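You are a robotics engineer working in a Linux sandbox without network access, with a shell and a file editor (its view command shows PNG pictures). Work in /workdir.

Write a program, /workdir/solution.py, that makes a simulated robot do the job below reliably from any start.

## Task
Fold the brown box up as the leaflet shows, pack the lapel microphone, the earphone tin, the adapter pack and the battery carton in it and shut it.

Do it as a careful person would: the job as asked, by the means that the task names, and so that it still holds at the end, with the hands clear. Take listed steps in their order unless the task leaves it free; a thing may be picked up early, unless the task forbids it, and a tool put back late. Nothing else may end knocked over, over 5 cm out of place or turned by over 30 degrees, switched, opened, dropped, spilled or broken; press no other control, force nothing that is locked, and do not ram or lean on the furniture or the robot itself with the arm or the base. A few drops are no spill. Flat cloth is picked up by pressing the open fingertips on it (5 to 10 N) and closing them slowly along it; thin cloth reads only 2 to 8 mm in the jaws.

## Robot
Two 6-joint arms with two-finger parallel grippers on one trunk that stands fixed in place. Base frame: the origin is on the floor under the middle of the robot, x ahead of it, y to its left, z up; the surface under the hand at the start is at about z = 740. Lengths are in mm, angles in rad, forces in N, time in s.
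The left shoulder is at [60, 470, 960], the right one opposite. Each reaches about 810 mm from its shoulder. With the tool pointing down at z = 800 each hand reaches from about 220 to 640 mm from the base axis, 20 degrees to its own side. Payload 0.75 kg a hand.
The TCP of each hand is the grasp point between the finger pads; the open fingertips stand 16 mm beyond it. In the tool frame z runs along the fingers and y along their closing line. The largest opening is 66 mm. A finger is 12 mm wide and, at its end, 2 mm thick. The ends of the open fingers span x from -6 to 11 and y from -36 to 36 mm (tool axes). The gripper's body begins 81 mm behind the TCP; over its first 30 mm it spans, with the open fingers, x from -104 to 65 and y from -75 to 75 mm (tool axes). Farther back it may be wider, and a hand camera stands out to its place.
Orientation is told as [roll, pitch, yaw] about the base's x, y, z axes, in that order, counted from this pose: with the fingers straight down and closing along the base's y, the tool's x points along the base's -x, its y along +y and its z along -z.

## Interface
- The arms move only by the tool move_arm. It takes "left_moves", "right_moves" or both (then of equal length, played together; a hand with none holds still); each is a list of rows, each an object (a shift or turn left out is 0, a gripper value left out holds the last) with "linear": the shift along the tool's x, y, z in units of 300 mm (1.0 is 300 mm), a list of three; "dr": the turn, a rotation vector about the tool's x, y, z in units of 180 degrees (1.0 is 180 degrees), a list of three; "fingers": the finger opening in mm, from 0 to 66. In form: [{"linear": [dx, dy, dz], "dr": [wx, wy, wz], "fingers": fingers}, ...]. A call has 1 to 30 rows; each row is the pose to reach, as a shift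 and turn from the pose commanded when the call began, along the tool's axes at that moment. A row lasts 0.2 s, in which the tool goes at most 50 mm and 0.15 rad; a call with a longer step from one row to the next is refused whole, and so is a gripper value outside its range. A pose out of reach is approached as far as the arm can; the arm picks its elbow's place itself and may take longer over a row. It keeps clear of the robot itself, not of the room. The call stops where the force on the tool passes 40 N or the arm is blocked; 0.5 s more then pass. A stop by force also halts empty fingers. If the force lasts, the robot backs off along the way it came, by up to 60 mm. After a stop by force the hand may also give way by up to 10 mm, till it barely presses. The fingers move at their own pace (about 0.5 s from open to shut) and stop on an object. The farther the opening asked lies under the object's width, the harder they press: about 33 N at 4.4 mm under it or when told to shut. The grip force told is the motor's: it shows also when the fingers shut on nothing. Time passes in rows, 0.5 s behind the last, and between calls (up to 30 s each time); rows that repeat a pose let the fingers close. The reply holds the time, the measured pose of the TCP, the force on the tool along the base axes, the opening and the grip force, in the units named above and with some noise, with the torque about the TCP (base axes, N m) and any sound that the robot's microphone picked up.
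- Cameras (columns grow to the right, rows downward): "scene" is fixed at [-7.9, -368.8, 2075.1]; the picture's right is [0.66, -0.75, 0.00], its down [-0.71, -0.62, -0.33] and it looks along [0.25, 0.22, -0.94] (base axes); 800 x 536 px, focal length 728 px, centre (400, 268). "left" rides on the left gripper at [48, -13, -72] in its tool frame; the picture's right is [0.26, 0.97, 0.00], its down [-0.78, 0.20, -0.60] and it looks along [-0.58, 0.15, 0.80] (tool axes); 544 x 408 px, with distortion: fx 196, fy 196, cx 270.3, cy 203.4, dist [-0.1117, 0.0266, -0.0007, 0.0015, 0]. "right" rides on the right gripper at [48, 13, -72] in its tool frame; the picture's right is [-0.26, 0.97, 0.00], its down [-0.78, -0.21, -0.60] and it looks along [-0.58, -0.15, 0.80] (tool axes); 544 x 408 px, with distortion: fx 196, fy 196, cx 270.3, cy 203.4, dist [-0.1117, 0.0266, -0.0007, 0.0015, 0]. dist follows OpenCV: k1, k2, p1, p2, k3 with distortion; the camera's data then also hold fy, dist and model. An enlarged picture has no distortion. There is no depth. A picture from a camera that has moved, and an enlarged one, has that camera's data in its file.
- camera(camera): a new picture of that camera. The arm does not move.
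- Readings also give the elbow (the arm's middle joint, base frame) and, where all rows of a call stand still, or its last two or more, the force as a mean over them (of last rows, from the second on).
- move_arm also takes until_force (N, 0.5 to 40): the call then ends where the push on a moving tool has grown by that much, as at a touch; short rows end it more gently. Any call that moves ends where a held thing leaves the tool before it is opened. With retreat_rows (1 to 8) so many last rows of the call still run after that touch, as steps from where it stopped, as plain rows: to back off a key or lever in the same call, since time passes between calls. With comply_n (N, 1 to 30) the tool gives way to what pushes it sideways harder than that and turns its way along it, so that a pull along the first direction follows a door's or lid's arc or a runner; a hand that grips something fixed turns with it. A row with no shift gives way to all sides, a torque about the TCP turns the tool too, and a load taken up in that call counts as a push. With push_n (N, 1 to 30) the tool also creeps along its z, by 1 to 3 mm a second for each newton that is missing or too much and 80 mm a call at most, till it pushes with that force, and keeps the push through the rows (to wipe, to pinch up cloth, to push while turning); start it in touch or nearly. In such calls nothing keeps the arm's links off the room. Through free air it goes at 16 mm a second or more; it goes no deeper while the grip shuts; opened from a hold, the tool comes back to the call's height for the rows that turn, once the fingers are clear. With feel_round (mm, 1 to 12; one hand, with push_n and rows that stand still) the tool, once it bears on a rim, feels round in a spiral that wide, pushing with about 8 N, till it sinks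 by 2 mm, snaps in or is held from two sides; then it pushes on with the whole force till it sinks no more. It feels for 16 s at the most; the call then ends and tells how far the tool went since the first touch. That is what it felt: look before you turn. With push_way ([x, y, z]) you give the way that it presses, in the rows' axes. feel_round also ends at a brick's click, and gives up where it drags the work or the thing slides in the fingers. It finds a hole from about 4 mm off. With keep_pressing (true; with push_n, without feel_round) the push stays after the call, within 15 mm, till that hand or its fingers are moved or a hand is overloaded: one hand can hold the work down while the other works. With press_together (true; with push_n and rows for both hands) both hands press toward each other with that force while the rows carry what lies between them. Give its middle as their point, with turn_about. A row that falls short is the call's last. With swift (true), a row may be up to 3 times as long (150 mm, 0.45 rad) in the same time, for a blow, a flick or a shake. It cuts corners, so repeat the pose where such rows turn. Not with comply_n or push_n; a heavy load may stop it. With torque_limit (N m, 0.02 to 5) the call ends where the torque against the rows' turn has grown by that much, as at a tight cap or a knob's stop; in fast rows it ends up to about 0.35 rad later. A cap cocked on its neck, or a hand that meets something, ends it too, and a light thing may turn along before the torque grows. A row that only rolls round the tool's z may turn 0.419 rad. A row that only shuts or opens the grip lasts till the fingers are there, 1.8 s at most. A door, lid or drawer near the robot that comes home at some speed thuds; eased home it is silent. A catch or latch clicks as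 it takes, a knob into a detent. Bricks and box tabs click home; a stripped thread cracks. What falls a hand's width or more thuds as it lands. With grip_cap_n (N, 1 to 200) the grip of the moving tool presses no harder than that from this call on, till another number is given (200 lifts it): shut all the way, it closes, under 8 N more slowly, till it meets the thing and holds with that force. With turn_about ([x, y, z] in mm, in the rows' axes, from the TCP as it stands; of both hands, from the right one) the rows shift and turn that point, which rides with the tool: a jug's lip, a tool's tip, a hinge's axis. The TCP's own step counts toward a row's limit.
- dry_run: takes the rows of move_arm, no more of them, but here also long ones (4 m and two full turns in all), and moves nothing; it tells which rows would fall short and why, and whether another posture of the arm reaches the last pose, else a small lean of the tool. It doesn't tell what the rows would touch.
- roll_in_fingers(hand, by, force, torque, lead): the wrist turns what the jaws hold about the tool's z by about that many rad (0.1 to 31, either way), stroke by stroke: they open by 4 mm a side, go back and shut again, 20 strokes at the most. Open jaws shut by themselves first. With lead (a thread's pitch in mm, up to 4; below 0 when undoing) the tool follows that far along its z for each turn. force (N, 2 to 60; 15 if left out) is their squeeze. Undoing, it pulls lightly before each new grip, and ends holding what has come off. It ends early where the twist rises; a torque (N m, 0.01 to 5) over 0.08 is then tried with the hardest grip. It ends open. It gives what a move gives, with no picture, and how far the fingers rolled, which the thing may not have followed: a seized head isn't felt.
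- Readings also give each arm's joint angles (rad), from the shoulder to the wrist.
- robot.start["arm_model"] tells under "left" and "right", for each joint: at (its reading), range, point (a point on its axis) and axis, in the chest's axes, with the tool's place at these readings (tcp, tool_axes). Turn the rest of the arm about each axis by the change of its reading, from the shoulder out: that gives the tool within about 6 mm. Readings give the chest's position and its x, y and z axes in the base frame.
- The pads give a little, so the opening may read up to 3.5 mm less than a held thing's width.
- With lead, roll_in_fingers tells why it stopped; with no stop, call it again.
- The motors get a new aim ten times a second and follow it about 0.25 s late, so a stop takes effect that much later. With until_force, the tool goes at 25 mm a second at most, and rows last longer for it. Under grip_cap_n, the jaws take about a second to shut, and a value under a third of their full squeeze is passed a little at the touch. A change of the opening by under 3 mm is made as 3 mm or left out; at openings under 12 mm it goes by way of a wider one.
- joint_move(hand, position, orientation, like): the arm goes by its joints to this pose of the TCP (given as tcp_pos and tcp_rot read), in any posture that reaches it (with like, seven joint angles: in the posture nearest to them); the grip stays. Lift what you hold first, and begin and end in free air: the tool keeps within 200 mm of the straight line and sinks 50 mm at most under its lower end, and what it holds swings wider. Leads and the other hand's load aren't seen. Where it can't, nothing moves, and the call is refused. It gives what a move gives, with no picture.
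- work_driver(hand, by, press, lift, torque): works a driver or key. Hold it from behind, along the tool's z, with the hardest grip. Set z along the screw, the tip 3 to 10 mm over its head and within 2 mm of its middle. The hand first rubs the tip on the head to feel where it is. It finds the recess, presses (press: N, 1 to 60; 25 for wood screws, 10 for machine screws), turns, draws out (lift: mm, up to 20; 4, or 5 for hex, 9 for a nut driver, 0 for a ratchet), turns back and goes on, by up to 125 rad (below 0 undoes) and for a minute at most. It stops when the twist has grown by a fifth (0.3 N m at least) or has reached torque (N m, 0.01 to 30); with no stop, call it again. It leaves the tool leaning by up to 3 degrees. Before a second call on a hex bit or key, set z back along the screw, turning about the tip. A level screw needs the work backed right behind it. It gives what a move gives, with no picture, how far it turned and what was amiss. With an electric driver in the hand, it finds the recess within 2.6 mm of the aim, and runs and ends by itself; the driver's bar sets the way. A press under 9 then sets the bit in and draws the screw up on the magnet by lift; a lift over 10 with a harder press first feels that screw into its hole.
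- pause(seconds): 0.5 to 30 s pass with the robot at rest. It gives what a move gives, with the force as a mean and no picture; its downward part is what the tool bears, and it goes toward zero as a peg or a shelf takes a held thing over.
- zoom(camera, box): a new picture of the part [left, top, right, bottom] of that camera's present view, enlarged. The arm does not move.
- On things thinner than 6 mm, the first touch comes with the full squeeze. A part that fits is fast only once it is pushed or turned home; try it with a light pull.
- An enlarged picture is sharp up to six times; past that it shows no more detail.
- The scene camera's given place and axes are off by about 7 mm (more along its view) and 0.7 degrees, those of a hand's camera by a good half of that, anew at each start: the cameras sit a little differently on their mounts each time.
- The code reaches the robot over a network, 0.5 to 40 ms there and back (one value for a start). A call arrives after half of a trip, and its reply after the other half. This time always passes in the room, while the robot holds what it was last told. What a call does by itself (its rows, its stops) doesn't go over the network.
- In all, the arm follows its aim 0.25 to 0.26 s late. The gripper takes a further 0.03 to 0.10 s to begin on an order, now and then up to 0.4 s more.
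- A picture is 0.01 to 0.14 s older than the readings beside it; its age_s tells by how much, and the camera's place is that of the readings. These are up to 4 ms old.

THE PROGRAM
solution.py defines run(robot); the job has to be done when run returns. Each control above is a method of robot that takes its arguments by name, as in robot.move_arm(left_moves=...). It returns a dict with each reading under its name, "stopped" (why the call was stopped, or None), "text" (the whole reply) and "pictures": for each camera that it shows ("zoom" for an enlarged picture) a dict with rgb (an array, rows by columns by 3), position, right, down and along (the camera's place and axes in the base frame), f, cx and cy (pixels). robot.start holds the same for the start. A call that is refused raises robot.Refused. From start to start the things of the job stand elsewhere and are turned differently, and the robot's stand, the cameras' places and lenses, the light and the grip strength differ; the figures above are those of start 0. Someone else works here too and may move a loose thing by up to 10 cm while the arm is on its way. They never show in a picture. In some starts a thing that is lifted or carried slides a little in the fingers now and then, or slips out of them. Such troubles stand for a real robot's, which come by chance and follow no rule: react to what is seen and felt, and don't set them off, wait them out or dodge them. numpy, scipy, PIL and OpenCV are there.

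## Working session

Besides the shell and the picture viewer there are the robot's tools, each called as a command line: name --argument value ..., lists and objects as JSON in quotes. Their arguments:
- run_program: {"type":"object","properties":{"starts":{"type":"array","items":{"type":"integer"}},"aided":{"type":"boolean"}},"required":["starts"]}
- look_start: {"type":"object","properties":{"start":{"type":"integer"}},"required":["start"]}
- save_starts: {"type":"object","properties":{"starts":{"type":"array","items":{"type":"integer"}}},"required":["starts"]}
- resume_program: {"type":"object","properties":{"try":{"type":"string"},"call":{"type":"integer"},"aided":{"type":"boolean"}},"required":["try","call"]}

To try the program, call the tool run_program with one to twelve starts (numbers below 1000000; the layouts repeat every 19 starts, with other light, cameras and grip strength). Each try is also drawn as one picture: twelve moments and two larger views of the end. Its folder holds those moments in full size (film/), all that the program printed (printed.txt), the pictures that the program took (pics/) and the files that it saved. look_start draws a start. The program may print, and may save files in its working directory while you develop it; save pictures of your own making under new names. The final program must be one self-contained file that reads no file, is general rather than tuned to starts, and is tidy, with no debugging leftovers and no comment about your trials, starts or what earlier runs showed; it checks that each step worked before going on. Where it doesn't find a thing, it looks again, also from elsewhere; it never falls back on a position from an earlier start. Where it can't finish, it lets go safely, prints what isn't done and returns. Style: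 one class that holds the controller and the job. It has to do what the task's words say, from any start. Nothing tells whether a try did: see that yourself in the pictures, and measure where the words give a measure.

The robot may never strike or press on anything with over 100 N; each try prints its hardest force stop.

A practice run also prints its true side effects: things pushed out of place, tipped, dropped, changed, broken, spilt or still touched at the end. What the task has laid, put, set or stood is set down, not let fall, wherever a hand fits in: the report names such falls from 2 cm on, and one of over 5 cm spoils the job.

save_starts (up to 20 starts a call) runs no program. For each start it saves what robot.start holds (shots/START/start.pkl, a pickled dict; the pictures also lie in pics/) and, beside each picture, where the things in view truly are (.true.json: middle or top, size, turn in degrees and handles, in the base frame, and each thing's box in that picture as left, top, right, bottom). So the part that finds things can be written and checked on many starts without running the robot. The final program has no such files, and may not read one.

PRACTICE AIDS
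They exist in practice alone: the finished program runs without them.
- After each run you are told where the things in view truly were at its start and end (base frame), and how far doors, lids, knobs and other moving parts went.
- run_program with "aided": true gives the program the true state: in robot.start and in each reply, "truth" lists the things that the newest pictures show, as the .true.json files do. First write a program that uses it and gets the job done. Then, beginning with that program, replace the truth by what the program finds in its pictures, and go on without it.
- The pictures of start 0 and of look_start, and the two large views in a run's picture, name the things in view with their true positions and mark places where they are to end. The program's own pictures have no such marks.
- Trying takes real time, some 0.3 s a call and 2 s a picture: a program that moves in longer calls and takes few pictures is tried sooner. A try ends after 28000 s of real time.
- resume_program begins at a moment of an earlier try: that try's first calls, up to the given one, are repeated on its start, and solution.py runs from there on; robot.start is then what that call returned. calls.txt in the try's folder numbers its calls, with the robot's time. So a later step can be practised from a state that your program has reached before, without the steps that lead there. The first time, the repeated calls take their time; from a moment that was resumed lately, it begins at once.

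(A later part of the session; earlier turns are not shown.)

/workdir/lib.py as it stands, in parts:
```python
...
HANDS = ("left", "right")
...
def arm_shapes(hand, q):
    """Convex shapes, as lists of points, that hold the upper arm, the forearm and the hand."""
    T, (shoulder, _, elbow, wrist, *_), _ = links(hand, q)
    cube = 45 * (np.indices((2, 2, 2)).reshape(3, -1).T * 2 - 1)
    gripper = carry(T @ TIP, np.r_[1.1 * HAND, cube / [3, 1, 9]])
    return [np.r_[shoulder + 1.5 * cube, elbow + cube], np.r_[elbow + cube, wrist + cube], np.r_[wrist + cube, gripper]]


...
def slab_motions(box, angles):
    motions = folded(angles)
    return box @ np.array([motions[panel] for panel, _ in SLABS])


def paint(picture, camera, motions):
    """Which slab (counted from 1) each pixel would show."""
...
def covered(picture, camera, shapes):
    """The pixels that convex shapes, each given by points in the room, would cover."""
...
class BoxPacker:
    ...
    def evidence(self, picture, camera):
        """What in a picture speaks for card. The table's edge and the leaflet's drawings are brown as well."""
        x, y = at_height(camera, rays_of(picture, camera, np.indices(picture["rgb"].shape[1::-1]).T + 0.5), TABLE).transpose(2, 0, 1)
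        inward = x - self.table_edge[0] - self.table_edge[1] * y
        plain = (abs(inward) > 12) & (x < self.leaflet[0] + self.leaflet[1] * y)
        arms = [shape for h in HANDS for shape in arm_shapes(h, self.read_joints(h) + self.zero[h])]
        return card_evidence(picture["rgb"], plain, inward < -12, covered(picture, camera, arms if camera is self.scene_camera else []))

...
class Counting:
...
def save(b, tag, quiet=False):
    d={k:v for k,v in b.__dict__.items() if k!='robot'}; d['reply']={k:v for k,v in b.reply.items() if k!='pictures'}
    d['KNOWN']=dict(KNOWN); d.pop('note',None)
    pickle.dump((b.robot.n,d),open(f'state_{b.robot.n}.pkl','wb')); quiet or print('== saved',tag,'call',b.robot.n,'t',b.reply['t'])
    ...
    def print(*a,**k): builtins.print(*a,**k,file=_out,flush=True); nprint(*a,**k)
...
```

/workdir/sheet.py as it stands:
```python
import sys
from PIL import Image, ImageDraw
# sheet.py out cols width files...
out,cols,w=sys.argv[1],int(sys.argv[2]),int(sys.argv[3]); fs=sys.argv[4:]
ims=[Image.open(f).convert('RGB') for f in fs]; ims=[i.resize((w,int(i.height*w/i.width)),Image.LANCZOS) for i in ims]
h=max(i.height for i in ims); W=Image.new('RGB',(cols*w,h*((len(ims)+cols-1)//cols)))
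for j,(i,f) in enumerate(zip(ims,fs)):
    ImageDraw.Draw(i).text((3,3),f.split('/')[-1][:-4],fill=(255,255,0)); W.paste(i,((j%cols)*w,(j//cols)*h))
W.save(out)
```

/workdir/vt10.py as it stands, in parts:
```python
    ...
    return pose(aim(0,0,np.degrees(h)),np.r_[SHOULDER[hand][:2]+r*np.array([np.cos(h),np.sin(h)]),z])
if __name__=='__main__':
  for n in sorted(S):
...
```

run_program --starts '[167,171,213,232,245,277,124,108,299,324]' --aided true

```text
start 167: the program ran to its end; ended at 1502 s after 770 calls; force stops 0; side effects: none; picture: runs/089_start167/film.png
truly, at the start (base frame, mm): brown box middle [466.0, 5.0, 741.0], turned 2.0 degrees; lapel microphone middle [535.0, -276.0, 754.0], turned -93.0 degrees; brown box inside top [466.0, 7.0, 743.0], turned 2.0 degrees; earphone tin middle [454.0, -267.0, 754.0], turned -96.0 degrees; adapter pack middle [380.0, -260.0, 754.0], turned -99.0 degrees; battery carton middle [313.0, -253.0, 753.0], turned -92.0 degrees; brown box left side middle [345.0, 2.0, 741.0], turned to 0.0 degrees (shut 90.0, open 0.0); goods tray middle [427.0, -265.0, 745.0], turned -96.0 degrees; brown box left back ear middle [342.0, 117.0, 741.0], turned to 0.0 degrees (shut 90.0, open 0.0); brown box left front ear middle [348.0, -116.0, 741.0], turned to -0.0 degrees (shut 90.0, open 0.0); brown box inner wall middle [470.0, -167.0, 741.0], turned to 0.0 degrees (shut 90.0, open 0.0); brown box wall top middle [470.0, -139.0, 741.0], turned to -0.0 degrees (shut 90.0, open 0.0); brown box back wall middle [463.0, 121.0, 741.0], turned to -0.0 degrees (shut 90.0, open 0.0); brown box front wall middle [469.0, -111.0, 741.0], turned to -0.0 degrees (shut 90.0, open 0.0); brown box left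 lid wing middle [348.0, 232.0, 741.0], turned to 0.0 degrees (shut 90.0, open 0.0); brown box lid middle [460.0, 232.0, 741.0], turned to 0.0 degrees (shut 90.0, open 0.0)
truly, at the end (base frame, mm): brown box middle [434.0, -52.0, 741.0], turned 0.0 degrees; lapel microphone middle [469.0, -78.0, 753.0], turned -91.0 degrees; brown box inside top [434.0, -50.0, 743.0], turned 0.0 degrees
truly, parts that move: brown box left side turns from 90 (shut) to 0 (open) degrees: 0 at the start, 0 to 159.3 on the way, 90.4 at the end; brown box left back ear turns from 90 (shut) to 0 (open) degrees: 0 at the start, -73.6 to 146.8 on the way, 89.5 at the end; brown box left front ear turns from 90 (shut) to 0 (open) degrees: -0 at the start, -73.6 to 144 on the way, 89.6 at the end; brown box inner wall turns from 90 (shut) to 0 (open) degrees: 0 at the start, -0.5 to 101.9 on the way, 95.5 at the end; brown box wall top turns from 90 (shut) to 0 (open) degrees: -0 at the start, -0 to 97.8 on the way, 83.7 at the end; brown box back wall turns from 90 (shut) to 0 (open) degrees: -0 at the start, -1.1 to 90.5 on the way, 87.5 at the end; brown box front wall turns from 90 (shut) to 0 (open) degrees: -0 at the start, -0.3 to 90.7 on the way, 89.5 at the end; brown box left lid wing turns from 90 (shut) to 0 (open) degrees: 0 at the start, 0 to 149.9 on the way, 89.1 at the end

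start 171: the program ran to its end; ended at 1827 s after 922 calls; force stops 1, the hardest at 47 N; side effects: none; picture: runs/089_start171/film.png
truly, at the start (base frame, mm): brown box middle [398.0, -14.0, 741.0], turned 16.0 degrees; lapel microphone middle [486.0, -363.0, 754.0], turned -101.0 degrees; brown box inside top [397.0, -13.0, 743.0], turned 16.0 degrees; earphone tin middle [407.0, -343.0, 754.0], turned -104.0 degrees; adapter pack middle [335.0, -324.0, 754.0], turned -107.0 degrees; battery carton middle [270.0, -308.0, 753.0], turned -100.0 degrees; brown box left side middle [281.0, -47.0, 741.0], turned to 0.0 degrees (shut 90.0, open 0.0); brown box left back ear middle [250.0, 64.0, 741.0], turned to 0.0 degrees (shut 90.0, open 0.0); brown box left front ear middle [313.0, -160.0, 741.0], turned to -0.0 degrees (shut 90.0, open 0.0); brown box back wall middle [366.0, 98.0, 741.0], turned to -0.0 degrees (shut 90.0, open 0.0); brown box front wall middle [429.0, -126.0, 741.0], turned to -0.0 degrees (shut 90.0, open 0.0); brown box wall top middle [437.0, -153.0, 741.0], turned to -0.0 degrees (shut 90.0, open 0.0); brown box inner wall middle [444.0, -179.0, 741.0], turned to 0.0 degrees (shut 90.0, open 0.0); brown box left lid wing middle [228.0, 178.0, 741.0], turned to 0.0 degrees (shut 90.0, open 0.0); brown box right side middle [514.0, 19.0, 741.0], turned to 0.0 degrees (shut 90.0, open 0.0); brown box lid middle [336.0, 205.0, 741.0], turned to 0.0 degrees (shut 90.0, open 0.0)
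truly, at the end (base frame, mm): brown box middle [431.0, -57.0, 741.0], turned 0.0 degrees; lapel microphone middle [465.0, -86.0, 753.0], turned -90.0 degrees; brown box inside top [431.0, -56.0, 743.0], turned 0.0 degrees
truly, parts that move: brown box left side turns from 90 (shut) to 0 (open) degrees: 0 at the start, 0 to 156.7 on the way, 89.4 at the end; brown box left back ear turns from 90 (shut) to 0 (open) degrees: 0 at the start, -65.2 to 143.6 on the way, 89.5 at the end; brown box left front ear turns from 90 (shut) to 0 (open) degrees: -0 at the start, -65.2 to 143.4 on the way, 89.6 at the end; brown box back wall turns from 90 (shut) to 0 (open) degrees: -0 at the start, -0 to 90.5 on the way, 87.6 at the end; brown box front wall turns from 90 (shut) to 0 (open) degrees: -0 at the start, -0.3 to 90.6 on the way, 89.5 at the end; brown box wall top turns from 90 (shut) to 0 (open) degrees: -0 at the start, -0 to 98.1 on the way, 82.3 at the end; brown box inner wall turns from 90 (shut) to 0 (open) degrees: 0 at the start, -0.2 to 100 on the way, 97.8 at the end; brown box left lid wing turns from 90 (shut) to 0 (open) degrees: 0 at the start, 0 to 152.1 on the way, 90.4 at the end

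start 213: the program ran to its end; ended at 1807 s after 904 calls; force stops 1, the hardest at 40 N; side effects: none; picture: runs/089_start213/film.png
truly, at the start (base frame, mm): brown box middle [445.0, 37.0, 741.0], turned -2.0 degrees; lapel microphone middle [551.0, -291.0, 754.0], turned -91.0 degrees; brown box inside top [445.0, 38.0, 743.0], turned -2.0 degrees; earphone tin middle [470.0, -286.0, 754.0], turned -94.0 degrees; adapter pack middle [396.0, -281.0, 754.0], turned -97.0 degrees; battery carton middle [329.0, -276.0, 753.0], turned -90.0 degrees; brown box left side middle [324.0, 40.0, 741.0], turned to 0.0 degrees (shut 90.0, open 0.0); goods tray middle [444.0, -284.0, 745.0], turned -94.0 degrees; brown box left front ear middle [321.0, -77.0, 741.0], turned to -0.0 degrees (shut 90.0, open 0.0); brown box left back ear middle [328.0, 156.0, 741.0], turned to 0.0 degrees (shut 90.0, open 0.0); brown box front wall middle [442.0, -80.0, 741.0], turned to -0.0 degrees (shut 90.0, open 0.0); brown box wall top middle [441.0, -107.0, 741.0], turned to -0.0 degrees (shut 90.0, open 0.0); brown box inner wall middle [440.0, -135.0, 741.0], turned to 0.0 degrees (shut 90.0, open 0.0); brown box back wall middle [449.0, 153.0, 741.0], turned to -0.0 degrees (shut 90.0, open 0.0); brown box left lid wing middle [341.0, 271.0, 741.0], turned to 0.0 degrees (shut 90.0, open 0.0); brown box right side middle [566.0, 33.0, 741.0], turned to 0.0 degrees (shut 90.0, open 0.0)
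truly, at the end (base frame, mm): brown box middle [431.0, -50.0, 741.0], turned -1.0 degrees; brown box inside top [431.0, -48.0, 743.0], turned -1.0 degrees
truly, parts that move: brown box left side turns from 90 (shut) to 0 (open) degrees: 0 at the start, 0 to 155 on the way, 89.5 at the end; brown box left front ear turns from 90 (shut) to 0 (open) degrees: -0 at the start, -60 to 144.9 on the way, 89.6 at the end; brown box left back ear turns from 90 (shut) to 0 (open) degrees: 0 at the start, -60 to 149.1 on the way, 89.4 at the end; brown box front wall turns from 90 (shut) to 0 (open) degrees: -0 at the start, -0.3 to 90.6 on the way, 89.5 at the end; brown box wall top turns from 90 (shut) to 0 (open) degrees: -0 at the start, -0 to 97.6 on the way, 81.4 at the end; brown box inner wall turns from 90 (shut) to 0 (open) degrees: 0 at the start, -0.2 to 109.5 on the way, 97.7 at the end; brown box back wall turns from 90 (shut) to 0 (open) degrees: -0 at the start, -0.2 to 90.5 on the way, 87.5 at the end; brown box left lid wing turns from 90 (shut) to 0 (open) degrees: 0 at the start, 0 to 151.1 on the way, 89.8 at the end

start 232: the program ran to its end; ended at 1462 s after 805 calls; force stops 0; side effects: none; picture: runs/089_start232/film.png
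truly, at the start (base frame, mm): brown box middle [445.0, 37.0, 741.0], turned -2.0 degrees; lapel microphone middle [551.0, -291.0, 754.0], turned -91.0 degrees; brown box inside top [445.0, 38.0, 743.0], turned -2.0 degrees; earphone tin middle [470.0, -286.0, 754.0], turned -94.0 degrees; adapter pack middle [396.0, -281.0, 754.0], turned -97.0 degrees; battery carton middle [329.0, -276.0, 753.0], turned -90.0 degrees; goods tray middle [444.0, -284.0, 745.0], turned -94.0 degrees; brown box left side middle [324.0, 40.0, 741.0], turned to 0.0 degrees (shut 90.0, open 0.0); brown box left front ear middle [321.0, -77.0, 741.0], turned to -0.0 degrees (shut 90.0, open 0.0); brown box left back ear middle [328.0, 156.0, 741.0], turned to 0.0 degrees (shut 90.0, open 0.0); brown box front wall middle [442.0, -80.0, 741.0], turned to -0.0 degrees (shut 90.0, open 0.0); brown box back wall middle [449.0, 153.0, 741.0], turned to -0.0 degrees (shut 90.0, open 0.0); brown box inner wall middle [440.0, -135.0, 741.0], turned to 0.0 degrees (shut 90.0, open 0.0); brown box wall top middle [441.0, -107.0, 741.0], turned to -0.0 degrees (shut 90.0, open 0.0); brown box right side middle [566.0, 33.0, 741.0], turned to 0.0 degrees (shut 90.0, open 0.0); brown box left lid wing middle [341.0, 271.0, 741.0], turned to 0.0 degrees (shut 90.0, open 0.0)
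truly, at the end (base frame, mm): brown box middle [430.0, -48.0, 741.0], turned -1.0 degrees; brown box inside top [430.0, -46.0, 743.0], turned -1.0 degrees
truly, parts that move: brown box left side turns from 90 (shut) to 0 (open) degrees: 0 at the start, 0 to 157.5 on the way, 90.1 at the end; brown box left front ear turns from 90 (shut) to 0 (open) degrees: -0 at the start, -67.4 to 143.5 on the way, 89.6 at the end; brown box left back ear turns from 90 (shut) to 0 (open) degrees: 0 at the start, -67.4 to 149.2 on the way, 89.4 at the end; brown box front wall turns from 90 (shut) to 0 (open) degrees: -0 at the start, -0.2 to 90.6 on the way, 89.5 at the end; brown box back wall turns from 90 (shut) to 0 (open) degrees: -0 at the start, -0.5 to 90.5 on the way, 87.5 at the end; brown box inner wall turns from 90 (shut) to 0 (open) degrees: 0 at the start, -0.1 to 109.4 on the way, 98.9 at the end; brown box wall top turns from 90 (shut) to 0 (open) degrees: -0 at the start, -0 to 98 on the way, 80.1 at the end; brown box right side turns from 90 (shut) to 0 (open) degrees: 0 at the start, 0 to 155.7 on the way, 89.9 at the end

start 245: the program ran to its end; ended at 1511 s after 640 calls; force stops 0; side effects: none; picture: runs/089_start245/film.png
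truly, at the start (base frame, mm): brown box middle [439.0, 42.0, 741.0], turned -3.0 degrees; lapel microphone middle [587.0, -248.0, 754.0], turned -81.0 degrees; brown box inside top [439.0, 44.0, 743.0], turned -3.0 degrees; earphone tin middle [507.0, -257.0, 754.0], turned -84.0 degrees; adapter pack middle [432.0, -266.0, 754.0], turned -87.0 degrees; battery carton middle [366.0, -273.0, 753.0], turned -80.0 degrees; brown box left side middle [318.0, 48.0, 741.0], turned to 0.0 degrees (shut 90.0, open 0.0); brown box left front ear middle [312.0, -69.0, 741.0], turned to -0.0 degrees (shut 90.0, open 0.0); brown box front wall middle [433.0, -74.0, 741.0], turned to -0.0 degrees (shut 90.0, open 0.0); brown box left back ear middle [324.0, 164.0, 741.0], turned to 0.0 degrees (shut 90.0, open 0.0); brown box wall top middle [431.0, -102.0, 741.0], turned to -0.0 degrees (shut 90.0, open 0.0); brown box back wall middle [445.0, 158.0, 741.0], turned to -0.0 degrees (shut 90.0, open 0.0); brown box inner wall middle [430.0, -129.0, 741.0], turned to 0.0 degrees (shut 90.0, open 0.0); goods tray middle [480.0, -260.0, 745.0], turned -84.0 degrees; brown box right side middle [560.0, 36.0, 741.0], turned to 0.0 degrees (shut 90.0, open 0.0); brown box right front ear middle [553.0, -81.0, 741.0], turned to -0.0 degrees (shut 90.0, open 0.0)
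truly, at the end (base frame, mm): brown box middle [438.0, 87.0, 741.0], turned 1.0 degrees; lapel microphone middle [587.0, -248.0, 754.0], turned -81.0 degrees; brown box inside top [438.0, 88.0, 743.0], turned 1.0 degrees; earphone tin middle [507.0, -257.0, 754.0], turned -84.0 degrees; adapter pack middle [432.0, -266.0, 754.0], turned -87.0 degrees; battery carton middle [366.0, -273.0, 753.0], turned -80.0 degrees; brown box lid flap middle [432.0, 420.0, 742.0], turned to 0.3 degrees (shut 90.0, open 0.0); brown box left lid wing middle [323.0, 315.0, 742.0], turned to 0.3 degrees (shut 90.0, open 0.0); brown box lid middle [434.0, 314.0, 741.0], turned to -0.0 degrees (shut 90.0, open 0.0); brown box right lid wing middle [545.0, 319.0, 742.0], turned to 0.2 degrees (shut 90.0, open 0.0); brown box left back ear middle [315.0, 200.0, 742.0], turned to 0.2 degrees (shut 90.0, open 0.0); brown box back wall middle [436.0, 203.0, 741.0], turned to -0.0 degrees (shut 90.0, open 0.0)
truly, parts that move: brown box left side turns from 90 (shut) to 0 (open) degrees: 0 at the start, 0 to 0.2 on the way, 0.2 at the end; brown box left front ear turns from 90 (shut) to 0 (open) degrees: -0 at the start, -0 to -0 on the way, 0 at the end; brown box front wall turns from 90 (shut) to 0 (open) degrees: -0 at the start, -0 to -0 on the way, 0 at the end; brown box left back ear turns from 90 (shut) to 0 (open) degrees: 0 at the start, 0 to 0.2 on the way, 0.2 at the end; brown box wall top turns from 90 (shut) to 0 (open) degrees: -0 at the start, -0 to -0 on the way, 0 at the end; brown box back wall turns from 90 (shut) to 0 (open) degrees: -0 at the start, -0 to -0 on the way, -0 at the end; brown box inner wall turns from 90 (shut) to 0 (open) degrees: 0 at the start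, 0 to 0 on the way, 0 at the end; brown box right side turns from 90 (shut) to 0 (open) degrees: 0 at the start, 0 to 0.1 on the way, 0.1 at the end

start 277: the program ran to its end; ended at 597 s after 340 calls; force stops 0; side effects: none; picture: runs/089_start277/film.png
truly, at the start (base frame, mm): brown box middle [405.0, 19.0, 741.0], turned -3.0 degrees; lapel microphone middle [550.0, -258.0, 754.0], turned -76.0 degrees; brown box inside top [405.0, 21.0, 743.0], turned -3.0 degrees; earphone tin middle [471.0, -274.0, 754.0], turned -79.0 degrees; adapter pack middle [397.0, -289.0, 754.0], turned -82.0 degrees; battery carton middle [332.0, -302.0, 753.0], turned -75.0 degrees; brown box left side middle [284.0, 25.0, 741.0], turned to 0.0 degrees (shut 90.0, open 0.0); brown box front wall middle [399.0, -97.0, 741.0], turned to -0.0 degrees (shut 90.0, open 0.0); brown box left front ear middle [278.0, -92.0, 741.0], turned to -0.0 degrees (shut 90.0, open 0.0); brown box wall top middle [397.0, -125.0, 741.0], turned to -0.0 degrees (shut 90.0, open 0.0); brown box back wall middle [411.0, 135.0, 741.0], turned to -0.0 degrees (shut 90.0, open 0.0); brown box inner wall middle [395.0, -152.0, 741.0], turned to 0.0 degrees (shut 90.0, open 0.0); brown box left back ear middle [290.0, 141.0, 741.0], turned to 0.0 degrees (shut 90.0, open 0.0); brown box right side middle [526.0, 12.0, 741.0], turned to 0.0 degrees (shut 90.0, open 0.0); goods tray middle [444.0, -280.0, 745.0], turned -79.0 degrees; brown box right front ear middle [519.0, -105.0, 741.0], turned to -0.0 degrees (shut 90.0, open 0.0)
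truly, at the end (base frame, mm): brown box middle [443.0, 86.0, 742.0], turned 1.0 degrees; lapel microphone middle [550.0, -258.0, 754.0], turned -76.0 degrees; brown box inside top [443.0, 88.0, 743.0], turned 1.0 degrees; earphone tin middle [471.0, -274.0, 754.0], turned -79.0 degrees; adapter pack middle [397.0, -289.0, 754.0], turned -82.0 degrees; battery carton middle [332.0, -302.0, 753.0], turned -75.0 degrees; brown box lid flap middle [436.0, 420.0, 742.0], turned to 0.2 degrees (shut 90.0, open 0.0); brown box right lid wing middle [550.0, 319.0, 742.0], turned to 0.1 degrees (shut 90.0, open 0.0); brown box lid middle [439.0, 313.0, 741.0], turned to 0.0 degrees (shut 90.0, open 0.0); goods tray middle [444.0, -280.0, 745.0], turned -79.0 degrees; brown box left lid wing middle [327.0, 314.0, 742.0], turned to 0.3 degrees (shut 90.0, open 0.0); brown box right back ear middle [554.0, 199.0, 766.0], turned to -36.6 degrees (shut 90.0, open 0.0)
truly, parts that move: brown box left side turns from 90 (shut) to 0 (open) degrees: 0 at the start, 0 to 159.2 on the way, 90.5 at the end; brown box front wall turns from 90 (shut) to 0 (open) degrees: -0 at the start, -0.1 to 0.1 on the way, 0 at the end; brown box left front ear turns from 90 (shut) to 0 (open) degrees: -0 at the start, -73.1 to 144.1 on the way, 85.5 at the end; brown box wall top turns from 90 (shut) to 0 (open) degrees: -0 at the start, -0 to 0.4 on the way, 0.3 at the end; brown box back wall turns from 90 (shut) to 0 (open) degrees: -0 at the start, -0 to 0.2 on the way, -0 at the end; brown box inner wall turns from 90 (shut) to 0 (open) degrees: 0 at the start, 0 to 0 on the way, -0 at the end; brown box left back ear turns from 90 (shut) to 0 (open) degrees: 0 at the start, -73 to 144.1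 on the way, 85.6 at the end; brown box right side turns from 90 (shut) to 0 (open) degrees: 0 at the start, 0 to 158.7 on the way, 89.9 at the end

start 124: the program ran to its end; ended at 1444 s after 798 calls; force stops 1, the hardest at 40 N; side effects: none; picture: runs/089_start124/film.png
truly, at the start (base frame, mm): brown box middle [467.0, 3.0, 741.0], turned 6.0 degrees; lapel microphone middle [480.0, -278.0, 754.0], turned -89.0 degrees; brown box inside top [467.0, 4.0, 743.0], turned 6.0 degrees; earphone tin middle [400.0, -275.0, 754.0], turned -92.0 degrees; adapter pack middle [325.0, -271.0, 754.0], turned -95.0 degrees; battery carton middle [258.0, -268.0, 753.0], turned -88.0 degrees; brown box left side middle [346.0, -10.0, 741.0], turned to 0.0 degrees (shut 90.0, open 0.0); brown box left back ear middle [335.0, 106.0, 741.0], turned to 0.0 degrees (shut 90.0, open 0.0); brown box left front ear middle [358.0, -126.0, 741.0], turned to -0.0 degrees (shut 90.0, open 0.0); goods tray middle [373.0, -273.0, 745.0], turned -92.0 degrees; brown box back wall middle [455.0, 118.0, 741.0], turned to -0.0 degrees (shut 90.0, open 0.0); brown box front wall middle [479.0, -113.0, 741.0], turned to -0.0 degrees (shut 90.0, open 0.0); brown box left lid wing middle [333.0, 221.0, 741.0], turned to 0.0 degrees (shut 90.0, open 0.0); brown box wall top middle [481.0, -141.0, 741.0], turned to -0.0 degrees (shut 90.0, open 0.0); brown box inner wall middle [484.0, -168.0, 741.0], turned to 0.0 degrees (shut 90.0, open 0.0); brown box lid middle [444.0, 229.0, 741.0], turned to 0.0 degrees (shut 90.0, open 0.0)
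truly, at the end (base frame, mm): brown box middle [429.0, -56.0, 741.0], turned -1.0 degrees; brown box inside top [429.0, -54.0, 743.0], turned -1.0 degrees; goods tray middle [373.0, -273.0, 745.0], turned -92.0 degrees
truly, parts that move: brown box left side turns from 90 (shut) to 0 (open) degrees: 0 at the start, 0 to 157 on the way, 89.5 at the end; brown box left back ear turns from 90 (shut) to 0 (open) degrees: 0 at the start, -65.9 to 148.8 on the way, 89.4 at the end; brown box left front ear turns from 90 (shut) to 0 (open) degrees: -0 at the start, -65.9 to 145.6 on the way, 89.6 at the end; brown box back wall turns from 90 (shut) to 0 (open) degrees: -0 at the start, -0 to 90.5 on the way, 87.5 at the end; brown box front wall turns from 90 (shut) to 0 (open) degrees: -0 at the start, -0.3 to 90.6 on the way, 89.5 at the end; brown box left lid wing turns from 90 (shut) to 0 (open) degrees: 0 at the start, 0 to 152.1 on the way, 90.4 at the end; brown box wall top turns from 90 (shut) to 0 (open) degrees: -0 at the start, -0 to 98.1 on the way, 81.6 at the end; brown box inner wall turns from 90 (shut) to 0 (open) degrees: 0 at the start, -0.5 to 100 on the way, 97.5 at the end

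start 108: the program ran to its end; ended at 1753 s after 854 calls; force stops 0; side effects: none; picture: runs/089_start108/film.png
truly, at the start (base frame, mm): brown box middle [376.0, 34.0, 741.0], turned -8.0 degrees; lapel microphone middle [495.0, -279.0, 754.0], turned -89.0 degrees; brown box inside top [376.0, 36.0, 743.0], turned -8.0 degrees; earphone tin middle [414.0, -276.0, 754.0], turned -92.0 degrees; adapter pack middle [339.0, -273.0, 754.0], turned -95.0 degrees; battery carton middle [272.0, -271.0, 753.0], turned -88.0 degrees; goods tray middle [387.0, -275.0, 745.0], turned -92.0 degrees; brown box left side middle [256.0, 51.0, 741.0], turned to 0.0 degrees (shut 90.0, open 0.0); brown box left front ear middle [239.0, -65.0, 741.0], turned to -0.0 degrees (shut 90.0, open 0.0); brown box front wall middle [359.0, -81.0, 741.0], turned to -0.0 degrees (shut 90.0, open 0.0); brown box wall top middle [355.0, -109.0, 741.0], turned to -0.0 degrees (shut 90.0, open 0.0); brown box inner wall middle [351.0, -136.0, 741.0], turned to 0.0 degrees (shut 90.0, open 0.0); brown box left back ear middle [272.0, 166.0, 741.0], turned to 0.0 degrees (shut 90.0, open 0.0); brown box back wall middle [392.0, 149.0, 741.0], turned to -0.0 degrees (shut 90.0, open 0.0); brown box right side middle [495.0, 17.0, 741.0], turned to 0.0 degrees (shut 90.0, open 0.0); brown box right front ear middle [479.0, -99.0, 741.0], turned to -0.0 degrees (shut 90.0, open 0.0)
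truly, at the end (base frame, mm): brown box middle [427.0, -50.0, 741.0], turned 2.0 degrees; brown box inside top [427.0, -48.0, 743.0], turned 2.0 degrees
truly, parts that move: brown box left side turns from 90 (shut) to 0 (open) degrees: 0 at the start, 0 to 157.1 on the way, 89.4 at the end; brown box left front ear turns from 90 (shut) to 0 (open) degrees: -0 at the start, -66.3 to 146 on the way, 89.6 at the end; brown box front wall turns from 90 (shut) to 0 (open) degrees: -0 at the start, -0.3 to 90.6 on the way, 89.5 at the end; brown box wall top turns from 90 (shut) to 0 (open) degrees: -0 at the start, -0 to 98.4 on the way, 80.9 at the end; brown box inner wall turns from 90 (shut) to 0 (open) degrees: 0 at the start, -0.3 to 109.2 on the way, 98.2 at the end; brown box left back ear turns from 90 (shut) to 0 (open) degrees: 0 at the start, -66.3 to 147 on the way, 89.5 at the end; brown box back wall turns from 90 (shut) to 0 (open) degrees: -0 at the start, -0 to 90.5 on the way, 87.5 at the end; brown box right side turns from 90 (shut) to 0 (open) degrees: 0 at the start, 0 to 158.7 on the way, 90.5 at the end

start 299: the program ran to its end; ended at 1331 s after 756 calls; force stops 0; side effects: none; picture: runs/089_start299/film.png
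truly, at the start (base frame, mm): brown box middle [427.0, 28.0, 741.0], turned -6.0 degrees; lapel microphone middle [560.0, -266.0, 754.0], turned -80.0 degrees; brown box inside top [427.0, 30.0, 743.0], turned -6.0 degrees; earphone tin middle [480.0, -276.0, 754.0], turned -83.0 degrees; adapter pack middle [405.0, -284.0, 754.0], turned -86.0 degrees; battery carton middle [339.0, -292.0, 753.0], turned -79.0 degrees; brown box left side middle [307.0, 42.0, 741.0], turned to 0.0 degrees (shut 90.0, open 0.0); goods tray middle [453.0, -279.0, 745.0], turned -83.0 degrees; brown box left back ear middle [320.0, 157.0, 741.0], turned to 0.0 degrees (shut 90.0, open 0.0); brown box back wall middle [440.0, 144.0, 741.0], turned to -0.0 degrees (shut 90.0, open 0.0); brown box left front ear middle [294.0, -75.0, 741.0], turned to -0.0 degrees (shut 90.0, open 0.0); brown box front wall middle [414.0, -87.0, 741.0], turned to -0.0 degrees (shut 90.0, open 0.0); brown box inner wall middle [408.0, -142.0, 741.0], turned to 0.0 degrees (shut 90.0, open 0.0); brown box wall top middle [411.0, -115.0, 741.0], turned to -0.0 degrees (shut 90.0, open 0.0); brown box right side middle [548.0, 14.0, 741.0], turned to 0.0 degrees (shut 90.0, open 0.0); brown box left lid wing middle [343.0, 270.0, 741.0], turned to 0.0 degrees (shut 90.0, open 0.0)
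truly, at the end (base frame, mm): brown box middle [434.0, -54.0, 741.0], turned 1.0 degrees; lapel microphone middle [469.0, -79.0, 753.0], turned -89.0 degrees; brown box inside top [434.0, -52.0, 743.0], turned 1.0 degrees; goods tray middle [453.0, -279.0, 745.0], turned -83.0 degrees
truly, parts that move: brown box left side turns from 90 (shut) to 0 (open) degrees: 0 at the start, 0 to 160.2 on the way, 89.5 at the end; brown box left back ear turns from 90 (shut) to 0 (open) degrees: 0 at the start, -76.4 to 147.1 on the way, 89.4 at the end; brown box back wall turns from 90 (shut) to 0 (open) degrees: -0 at the start, -0.4 to 90.5 on the way, 87.5 at the end; brown box left front ear turns from 90 (shut) to 0 (open) degrees: -0 at the start, -76.5 to 144.4 on the way, 89.6 at the end; brown box front wall turns from 90 (shut) to 0 (open) degrees: -0 at the start, -0.3 to 90.9 on the way, 89.5 at the end; brown box inner wall turns from 90 (shut) to 0 (open) degrees: 0 at the start, -0.4 to 104 on the way, 97.4 at the end; brown box wall top turns from 90 (shut) to 0 (open) degrees: -0 at the start, -0.1 to 98 on the way, 81.7 at the end; brown box right side turns from 90 (shut) to 0 (open) degrees: 0 at the start, 0 to 149 on the way, 89.6 at the end

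start 324: the program ran to its end; ended at 1450 s after 794 calls; force stops 0; side effects: none; picture: runs/089_start324/film.png
truly, at the start (base frame, mm): brown box middle [440.0, 44.0, 741.0], turned -10.0 degrees; lapel microphone middle [540.0, -281.0, 754.0], turned -82.0 degrees; brown box inside top [440.0, 45.0, 743.0], turned -10.0 degrees; earphone tin middle [459.0, -288.0, 754.0], turned -85.0 degrees; adapter pack middle [384.0, -295.0, 754.0], turned -88.0 degrees; battery carton middle [318.0, -302.0, 753.0], turned -81.0 degrees; goods tray middle [432.0, -291.0, 745.0], turned -85.0 degrees; brown box left side middle [321.0, 64.0, 741.0], turned to 0.0 degrees (shut 90.0, open 0.0); brown box left front ear middle [301.0, -52.0, 741.0], turned to -0.0 degrees (shut 90.0, open 0.0); brown box front wall middle [420.0, -71.0, 741.0], turned to -0.0 degrees (shut 90.0, open 0.0); brown box left back ear middle [340.0, 178.0, 741.0], turned to 0.0 degrees (shut 90.0, open 0.0); brown box inner wall middle [411.0, -126.0, 741.0], turned to 0.0 degrees (shut 90.0, open 0.0); brown box wall top middle [416.0, -99.0, 741.0], turned to -0.0 degrees (shut 90.0, open 0.0); brown box back wall middle [460.0, 158.0, 741.0], turned to -0.0 degrees (shut 90.0, open 0.0); brown box right front ear middle [539.0, -93.0, 741.0], turned to -0.0 degrees (shut 90.0, open 0.0); brown box right side middle [559.0, 23.0, 741.0], turned to 0.0 degrees (shut 90.0, open 0.0)
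truly, at the end (base frame, mm): brown box middle [425.0, -57.0, 741.0], turned -1.0 degrees; brown box inside top [425.0, -56.0, 743.0], turned -1.0 degrees
truly, parts that move: brown box left side turns from 90 (shut) to 0 (open) degrees: 0 at the start, 0 to 158.3 on the way, 90 at the end; brown box left front ear turns from 90 (shut) to 0 (open) degrees: -0 at the start, -70 to 143.1 on the way, 89.6 at the end; brown box front wall turns from 90 (shut) to 0 (open) degrees: -0 at the start, -0.2 to 91 on the way, 89.5 at the end; brown box left back ear turns from 90 (shut) to 0 (open) degrees: 0 at the start, -70 to 147.8 on the way, 89.4 at the end; brown box inner wall turns from 90 (shut) to 0 (open) degrees: 0 at the start, -0.4 to 109 on the way, 98.2 at the end; brown box wall top turns from 90 (shut) to 0 (open) degrees: -0 at the start, -0 to 97.8 on the way, 80.8 at the end; brown box back wall turns from 90 (shut) to 0 (open) degrees: -0 at the start, -0.5 to 90.5 on the way, 87.5 at the end; brown box right front ear turns from 90 (shut) to 0 (open) degrees: -0 at the start, -29 to 142 on the way, 89.6 at the end
```

```bash
cd /workdir; for s in 245 277; do echo == $s; grep -v easiest runs/089_start$s/out.txt | cut -c1-220 | head -48; done
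```

```text
== 245
hidden left [0. 0.]
hidden right [0.59 0.35 0.21 0.09]
blank [464.  68. 740.] -2.0 0.7157241
scene fit True
left None; left 0.7; left 1.0; left 24.1; left 0.7; left 0.5; right 0.4; right 0.7; right 0.8; right 4.0; right 0.8; right 1.2; scene fit True
scene [0.07 0.  ]

cal rms 12.87 fingers [ 0.1 -1.3 -0.4  0.1  0.3  0.3  0.   0.1 -0.2  0.1 -0.1 -0.4 -0.  -0.   0.2 -0.2  0.1  0.1 -0.3  1.3] box [436.53  40.63 740.  ] -3.64
{'left': array([-0.9, -0.1, -0.1,  1.6,  1. ,  0.9]), 'right': array([-0.3, -0.4,  0.1,  1. ,  0.9,  0.9])} [ 5.7  0.5  4.4 -1.   1.3 -1.1] [-2.1 -3.8 -3.3 -1.3 -0.9 -0.3] 0.44
SEE 39 flat [435.  40.] -3.8 {} | misfit 0.16 
SEE 40 flat [435.  40.] -3.8 {} | misfit 0.16 
SEE 41 flat [435.  40.] -3.8 {} | misfit 0.16 
SEE 42 flat [435.  40.] -3.8 {'wall top': -1.4, 'near side': -2.0, 'near front ear': 29.7, 'near back ear': 0.9, 'far side': 1.4} | misfit 0.16 TRUE {'near front ear': 0}
SEE 49 flat [434.  43.] -3.4 {} |  TRUE {'xy': [-1.0, 3.0]}
STEP slide 49
SEE 72 slide [436.  85.] 0.1 {} | misfit 0.24 
SEE 73 slide [436.  85.] 0.1 {} | misfit 0.24 
SEE 74 slide [435.  85.] 0.1 {} | misfit 0.20 
SEE 75 slide [435.  85.] 0.2 {'inner wall': -2.0, 'near side': -1.6, 'far side': 1.2, 'far wing': 1.0} | misfit 0.24 
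SEE 82 slide [434.  89.] 0.6 {'front wall': -1.0, 'lid': -1.0, 'near front ear': 1.3, 'far side': -0.8, 'far back ear': -0.8} |  TRUE {'xy': [-2.0, 5.0]}
STEP prise_side_near_14 82
  check 86 23 6.5 gain 3972
Backing off: the box has moved
SEE 97 prise_side_near_14 [436.  86.] 0.1 {'front wall': -1.0, 'lid': -1.0, 'near front ear': 1.3, 'far side': -0.8, 'far back ear': -0.8} | misfit 0.24 
SEE 98 prise_side_near_14 [436.  86.] -0.1 {'front wall': -1.0, 'lid': -1.0, 'near front ear': 1.3, 'far side': -0.8, 'far back ear': -0.8} | misfit 0.24 
SEE 99 prise_side_near_14 [435.  86.] -0.1 {'front wall': -1.0, 'lid': -1.0, 'near front ear': 1.3, 'far side': -0.8, 'far back ear': -0.8} | misfit 0.20 
SEE 100 prise_side_near_14 [436.  86.] 0.3 {'front wall': -1.0, 'near side': -4.0, 'near front ear': 0.9, 'near back ear': 1.4, 'far front ear': -0.8, 'far wing': 0.8} | misfit 0.24 TRUE {'near side': 0}
SEE 107 prise_side_near_14 [434.  89.] 0.3 {'front wall': -2.0, 'lid': -0.8, 'near front ear': 1.3, 'far side': -1.6, 'far back ear': -1.4} |  TRUE {'xy': [-1.0, 4.0]}
STEP prise_side_near_16 107
  check 111 23 6.1 gain 3617
Backing off: the box has moved
SEE 122 prise_side_near_16 [435.  87.] -0.1 {'front wall': -2.0, 'lid': -0.8, 'near front ear': 1.3, 'far side': 2.2, 'far back ear': -1.4} | misfit 0.24 
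SEE 123 prise_side_near_16 [435.  87.] -0.1 {'front wall': -2.0, 'lid': -0.8, 'near front ear': 1.3, 'far side': 1.6, 'far back ear': -1.4} | misfit 0.24 TRUE {'xy': [-0.0, 3.0]}
SEE 124 prise_side_near_16 [436.  85.] 0.3 {'front wall': -1.0, 'lid': -0.8, 'near front ear': 1.3, 'far side': 1.0, 'far back ear': -1.4} | misfit 0.20 
SEE 125 prise_side_near_16 [436.  85.] 0.3 {'front wall': -1.6, 'wall top': 1.0, 'inner wall': 1.3, 'near side': -4.0, 'near front ear': 1.1, 'near back ear': 1.2, 'far wing': 0.8} | misfit 0.24 TRUE {'near side': 0}
SEE 132 prise_side_near_16 [435.  88.] 0.5 {'front wall': -2.0, 'wall top': 1.0, 'lid': -0.7, 'near front ear': 1.5, 'far side': -1.6, 'far back ear': -1.8} |  TRUE {'xy': [-1.0, 4.0]}
STEP prise_side_near_18 132
  check 136 24 6.3 gain 3644
Backing off: the box has moved
SEE 147 prise_side_near_18 [436.  86.] 0.1 {'front wall': -1.6, 'wall top': 1.0, 'lid': -0.7, 'near front ear': 1.5, 'far side': 1.2, 'far back ear': -1.1} | misfit 0.24 
SEE 148 prise_side_near_18 [436.  87.] 0.1 {'front wall': -2.4, 'wall top': 1.0, 'lid': -0.7, 'near front ear': 1.5, 'far side': 1.4, 'far back ear': -1.8} | misfit 0.24 TRUE {'xy': [0.0, 3.0]}
SEE 149 prise_side_near_18 [435.  86.] 0.1 {'front wall': -1.6, 'wall top': 1.0, 'lid': -0.7, 'near front ear': 1.5, 'far side': 1.4} | misfit 0.19 
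SEE 150 prise_side_near_18 [436.  86.] 0.5 {'front wall': -2.0, 'wall top': 1.0, 'near side': -4.0, 'near back ear': 1.9, 'far front ear': -1.6, 'far back ear': -0.8, 'far wing': 1.2} | misfit 0.24 TRUE {'near side': 0}
SEE 157 prise_side_near_18 [434.  89.] 0.5 {'front wall': -2.0, 'wall top': 1.4, 'back wall': -1.1, 'near front ear': 1.7, 'far side': -1.6, 'far back ear': -2.4} |  TRUE {'xy': [-2.0, 5.0]}
STEP prise_side_far_14 157
  check 161 23 6.1 gain 4010
Backing off: the box has moved
SEE 172 prise_side_far_14 [435.  86.] -0.1 {'front wall': -2.0, 'wall top': 1.4, 'back wall': -1.1, 'near front ear': -2.2, 'far side': 2.2, 'far back ear': -1.3} | misfit 0.25 
== 277
hidden left [0.97 0.29]
hidden right [0. 0. 0. 0.]
blank [428.  -8. 740.] -2.0 0.8048067
scene fit True
left 0.9; left 0.6; left 1.0; left 1.1; left 0.7; left 0.4; right 0.4; right 0.8; right 0.5; right None; right 0.5; right 1.0; scene fit True
scene [0.2 0. ]

cal rms 0.82 fingers [ 0.8 -0.3  0.3  0.4  0.2 -0.3 -0.4 -0.2 -0.2 -0.2  0.   0.2  0.4  0.2  0.3  0.1 -0.2 -0.6 -0.7  0.4] box [403.86  21.84 740.  ] -3.1
{'left': array([ 0.1,  0.2, -0.1, -1. ,  0.9, -2.4]), 'right': array([-1.5, -0.2, -0.1,  4.9,  0.4,  5.5])} [-0.8  4.2 -3.1  0.3  0.6  0.3] [ 3.6 -4.9 -1.  -1.   0.1 -0.9] 0.47
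SEE 33 flat [403.  23.] -3.1 {} |  
STEP slide 33
SEE 53 slide [433.  90.] 0.1 {} | misfit 0.04 
STEP prise_side_near_14 53
SEE 78 prise_side_near_14 [433.  90.] 0.3 {'near side': 14.2} | misfit 0.04 
STEP prise_side_far_14 78
SEE 107 prise_side_far_14 [428.  93.] 3.7 {'near side': 13.6, 'far side': 13.3} | misfit 0.04 
SEE 108 prise_side_far_14 [428.  92.] 3.7 {'near side': 14.0, 'far side': 13.5} | misfit 0.04 
STEP fold_side_near 108
SEE 141 fold_side_near [430.  94.] 3.4 {'near side': 93.2, 'near front ear': -42.6, 'near back ear': -38.7, 'far side': 13.2} | misfit 0.03 
STEP fold_side_far 141
SEE 175 fold_side_far [426.  97.] 6.5 {'near side': 93.6, 'near front ear': -42.8, 'near back ear': -39.4, 'far side': 93.6, 'far front ear': -39.4, 'far back ear': -35.0} | misfit 0.03 
STEP slide 175
SEE 195 slide [437.  89.] 1.2 {'near side': 94.0, 'near front ear': -42.8, 'near back ear': -40.0, 'far side': 93.0, 'far front ear': -39.2, 'far back ear': -35.4} | misfit 0.03 
STEP turn_ear_in_near_front 195
SEE 219 turn_ear_in_near_front [439.  89.] 1.6 {'near side': 90.6, 'near front ear': 85.3, 'near back ear': -39.4, 'far side': 93.0, 'far front ear': -38.2, 'far back ear': -36.7} | misfit 0.03 
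STEP turn_ear_in_far_front 219
SEE 245 turn_ear_in_far_front [440.  89.] 1.6 {'near side': 90.0, 'near front ear': 86.1, 'near back ear': -39.0, 'far side': 89.0, 'far front ear': 87.1, 'far back ear': -37.3} | misfit 0.05 
SEE 246 turn_ear_in_far_front [440.  88.] 1.4 {'near side': 89.6, 'near front ear': 87.3, 'near back ear': -39.4, 'far side': 89.6, 'far front ear': 87.9, 'far back ear': -36.7} | misfit 0.05 
SEE 247 turn_ear_in_far_front [439.  86.] 0.9 {'near side': 90.4, 'near front ear': 84.9, 'near back ear': -39.0, 'far side': 89.0, 'far front ear': 92.3, 'far back ear': -36.7} | misfit 0.04 TRUE {'far front ear': 88, '
SEE 248 turn_ear_in_far_front [440.  89.] 1.2 {'wall top': 0.8, 'near side': 89.2, 'near front ear': 86.0, 'near back ear': -40.2, 'far side': 90.4, 'far front ear': 88.2, 'far back ear': -36.3} | misfit 0.05 
SEE 252 turn_ear_in_far_front [439.  92.] 1.4 {'front wall': -1.8, 'inner wall': -1.0, 'near side': 89.8, 'near front ear': 85.7, 'near back ear': -38.8, 'far side': 92.4, 'far front ear': 87.1, 'far back ear': -36.7} | 
STEP turn_ear_in_near_back 252
SEE 278 turn_ear_in_near_back [441.  90.] 1.4 {'front wall': 1.0, 'inner wall': -1.0, 'near side': 89.4, 'near front ear': 86.0, 'near back ear': 83.0, 'far side': 89.6, 'far front ear': 87.3, 'far back ear': -37.1} | mi
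SEE 279 turn_ear_in_near_back [442.  90.] 1.1 {'front wall': 1.2, 'inner wall': -1.0, 'near side': 89.4, 'near front ear': 86.6, 'near back ear': 82.7, 'far side': 89.6, 'far front ear': 88.0, 'far back ear': -36.1} | mi
SEE 280 turn_ear_in_near_back [441.  78.] 1.5 {'inner wall': -1.0, 'near side': 90.4, 'near front ear': 85.7, 'near back ear': 85.6, 'far side': 87.4, 'far front ear': 98.9, 'far back ear': -35.7} | misfit 0.03 TRUE {'fa
STEP turn_ear_in_far_back 280
  check 282 12 0.2 gain 1245
Backing off: the box has moved
SEE 291 turn_ear_in_far_back [441.  89.] 1.5 {'inner wall': -1.0, 'near side': 89.6, 'near front ear': 87.4, 'near back ear': 82.6, 'far side': 89.4, 'far front ear': 88.6, 'far back ear': -37.3} | misfit 0.06 
SEE 292 turn_ear_in_far_back [441.  90.] 1.3 {'inner wall': -1.0, 'near side': 90.4, 'near front ear': 86.3, 'near back ear': 83.8, 'far side': 89.0, 'far front ear': 88.2, 'far back ear': -36.5} | misfit 0.06 
SEE 293 turn_ear_in_far_back [441.  80.] 1.3 {'inner wall': -1.0, 'near side': 90.4, 'near front ear': 85.7, 'near back ear': 85.6, 'far side': 87.4, 'far front ear': 98.1, 'far back ear': -35.7} | misfit 0.03 TRUE {'far
STEP turn_ear_in_far_back 293
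  check 295 10 0.0 gain 1036
Backing off: the box has moved
SEE 304 turn_ear_in_far_back [442.  90.] 1.3 {'inner wall': -1.0, 'near side': 90.4, 'near front ear': 86.3, 'near back ear': 83.4, 'far side': 89.4, 'far front ear': 88.4, 'far back ear': -36.7} | misfit 0.06 
SEE 305 turn_ear_in_far_back [441.  89.] 1.6 {'inner wall': -1.0, 'near side': 90.6, 'near front ear': 87.3, 'near back ear': 82.2, 'far side': 89.0, 'far front ear': 89.0, 'far back ear': -36.9} | misfit 0.06 
SEE 306 turn_ear_in_far_back [441.  79.] 1.6 {'inner wall': -1.0, 'near side': 90.4, 'near front ear': 85.7, 'near back ear': 85.6, 'far side': 88.0, 'far front ear': 98.1, 'far back ear': -35.9} | misfit 0.03 TRUE {'far
STEP turn_ear_in_far_back 306
```

```bash
cd /workdir && cat > vt9.py <<'E'
from lib import *
import sys,glob
def load(f):
    d=pickle.load(open(f,'rb')); b=BoxPacker.__new__(BoxPacker); b.table_edge,b.leaflet=d['lines']; b.zero={h:np.zeros(6) for h in HANDS}
    b.read_joints=lambda h:d['joints'][h]; b.scene_camera=d['camera'] if 'dist' not in d['pic'] else None; b.box=d['before']
    return d,b
def overlay(f,out):
    d,b=load(f); pic,cam=d['pic'],d['camera']
    like,dark=b.evidence(pic,cam); print(f,np.round(d['lines'],2).tolist())
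    arms=[s for h in HANDS for s in arm_shapes(h,d['joints'][h])]
    m=covered(pic,cam,arms).astype(np.uint8); ims=[pic['rgb'].copy(),np.repeat((127+127*like).astype(np.uint8)[...,None],3,2)]
    for im in ims:
      im[cv2.morphologyEx(m,cv2.MORPH_GRADIENT,np.ones((3,3)))>0]=(255,0,0)
      for box,ang,c in [(d['box'],d['angle'],(0,255,0))]+([(d['true'][0],{**d['angle'],**d['true'][1]},(0,128,255))] if 'true' in d else []):
        s=(paint(pic,cam,slab_motions(box,ang))>0).astype(np.uint8); im[cv2.morphologyEx(s,cv2.MORPH_GRADIENT,np.ones((2,2)))>0]=c
    Image.fromarray(np.hstack(ims)).save(out)
if __name__=='__main__':
    for i,f in enumerate(sys.argv[1:]): overlay(f,f'tmp/ov{i}.png')
    import os; os.system('python3 sheet.py tmp/a.png 1 1600 '+' '.join(f'tmp/ov{i}.png' for i in range(len(sys.argv)-1)))
E
python3 vt9.py runs/089_start245/w_072*.pkl runs/089_start277/w_278*.pkl runs/089_start277/w_280*.pkl
```

```text
runs/089_start245/w_072_slide.pkl [[230.0, -0.02], [680.53, 0.04]]
runs/089_start277/w_278_turn_ear_in_near_back.pkl [[232.0, 0.0], [635.86, -0.05]]
runs/089_start277/w_280_turn_ear_in_near_back.pkl [[232.0, 0.0], [635.86, -0.05]]
```

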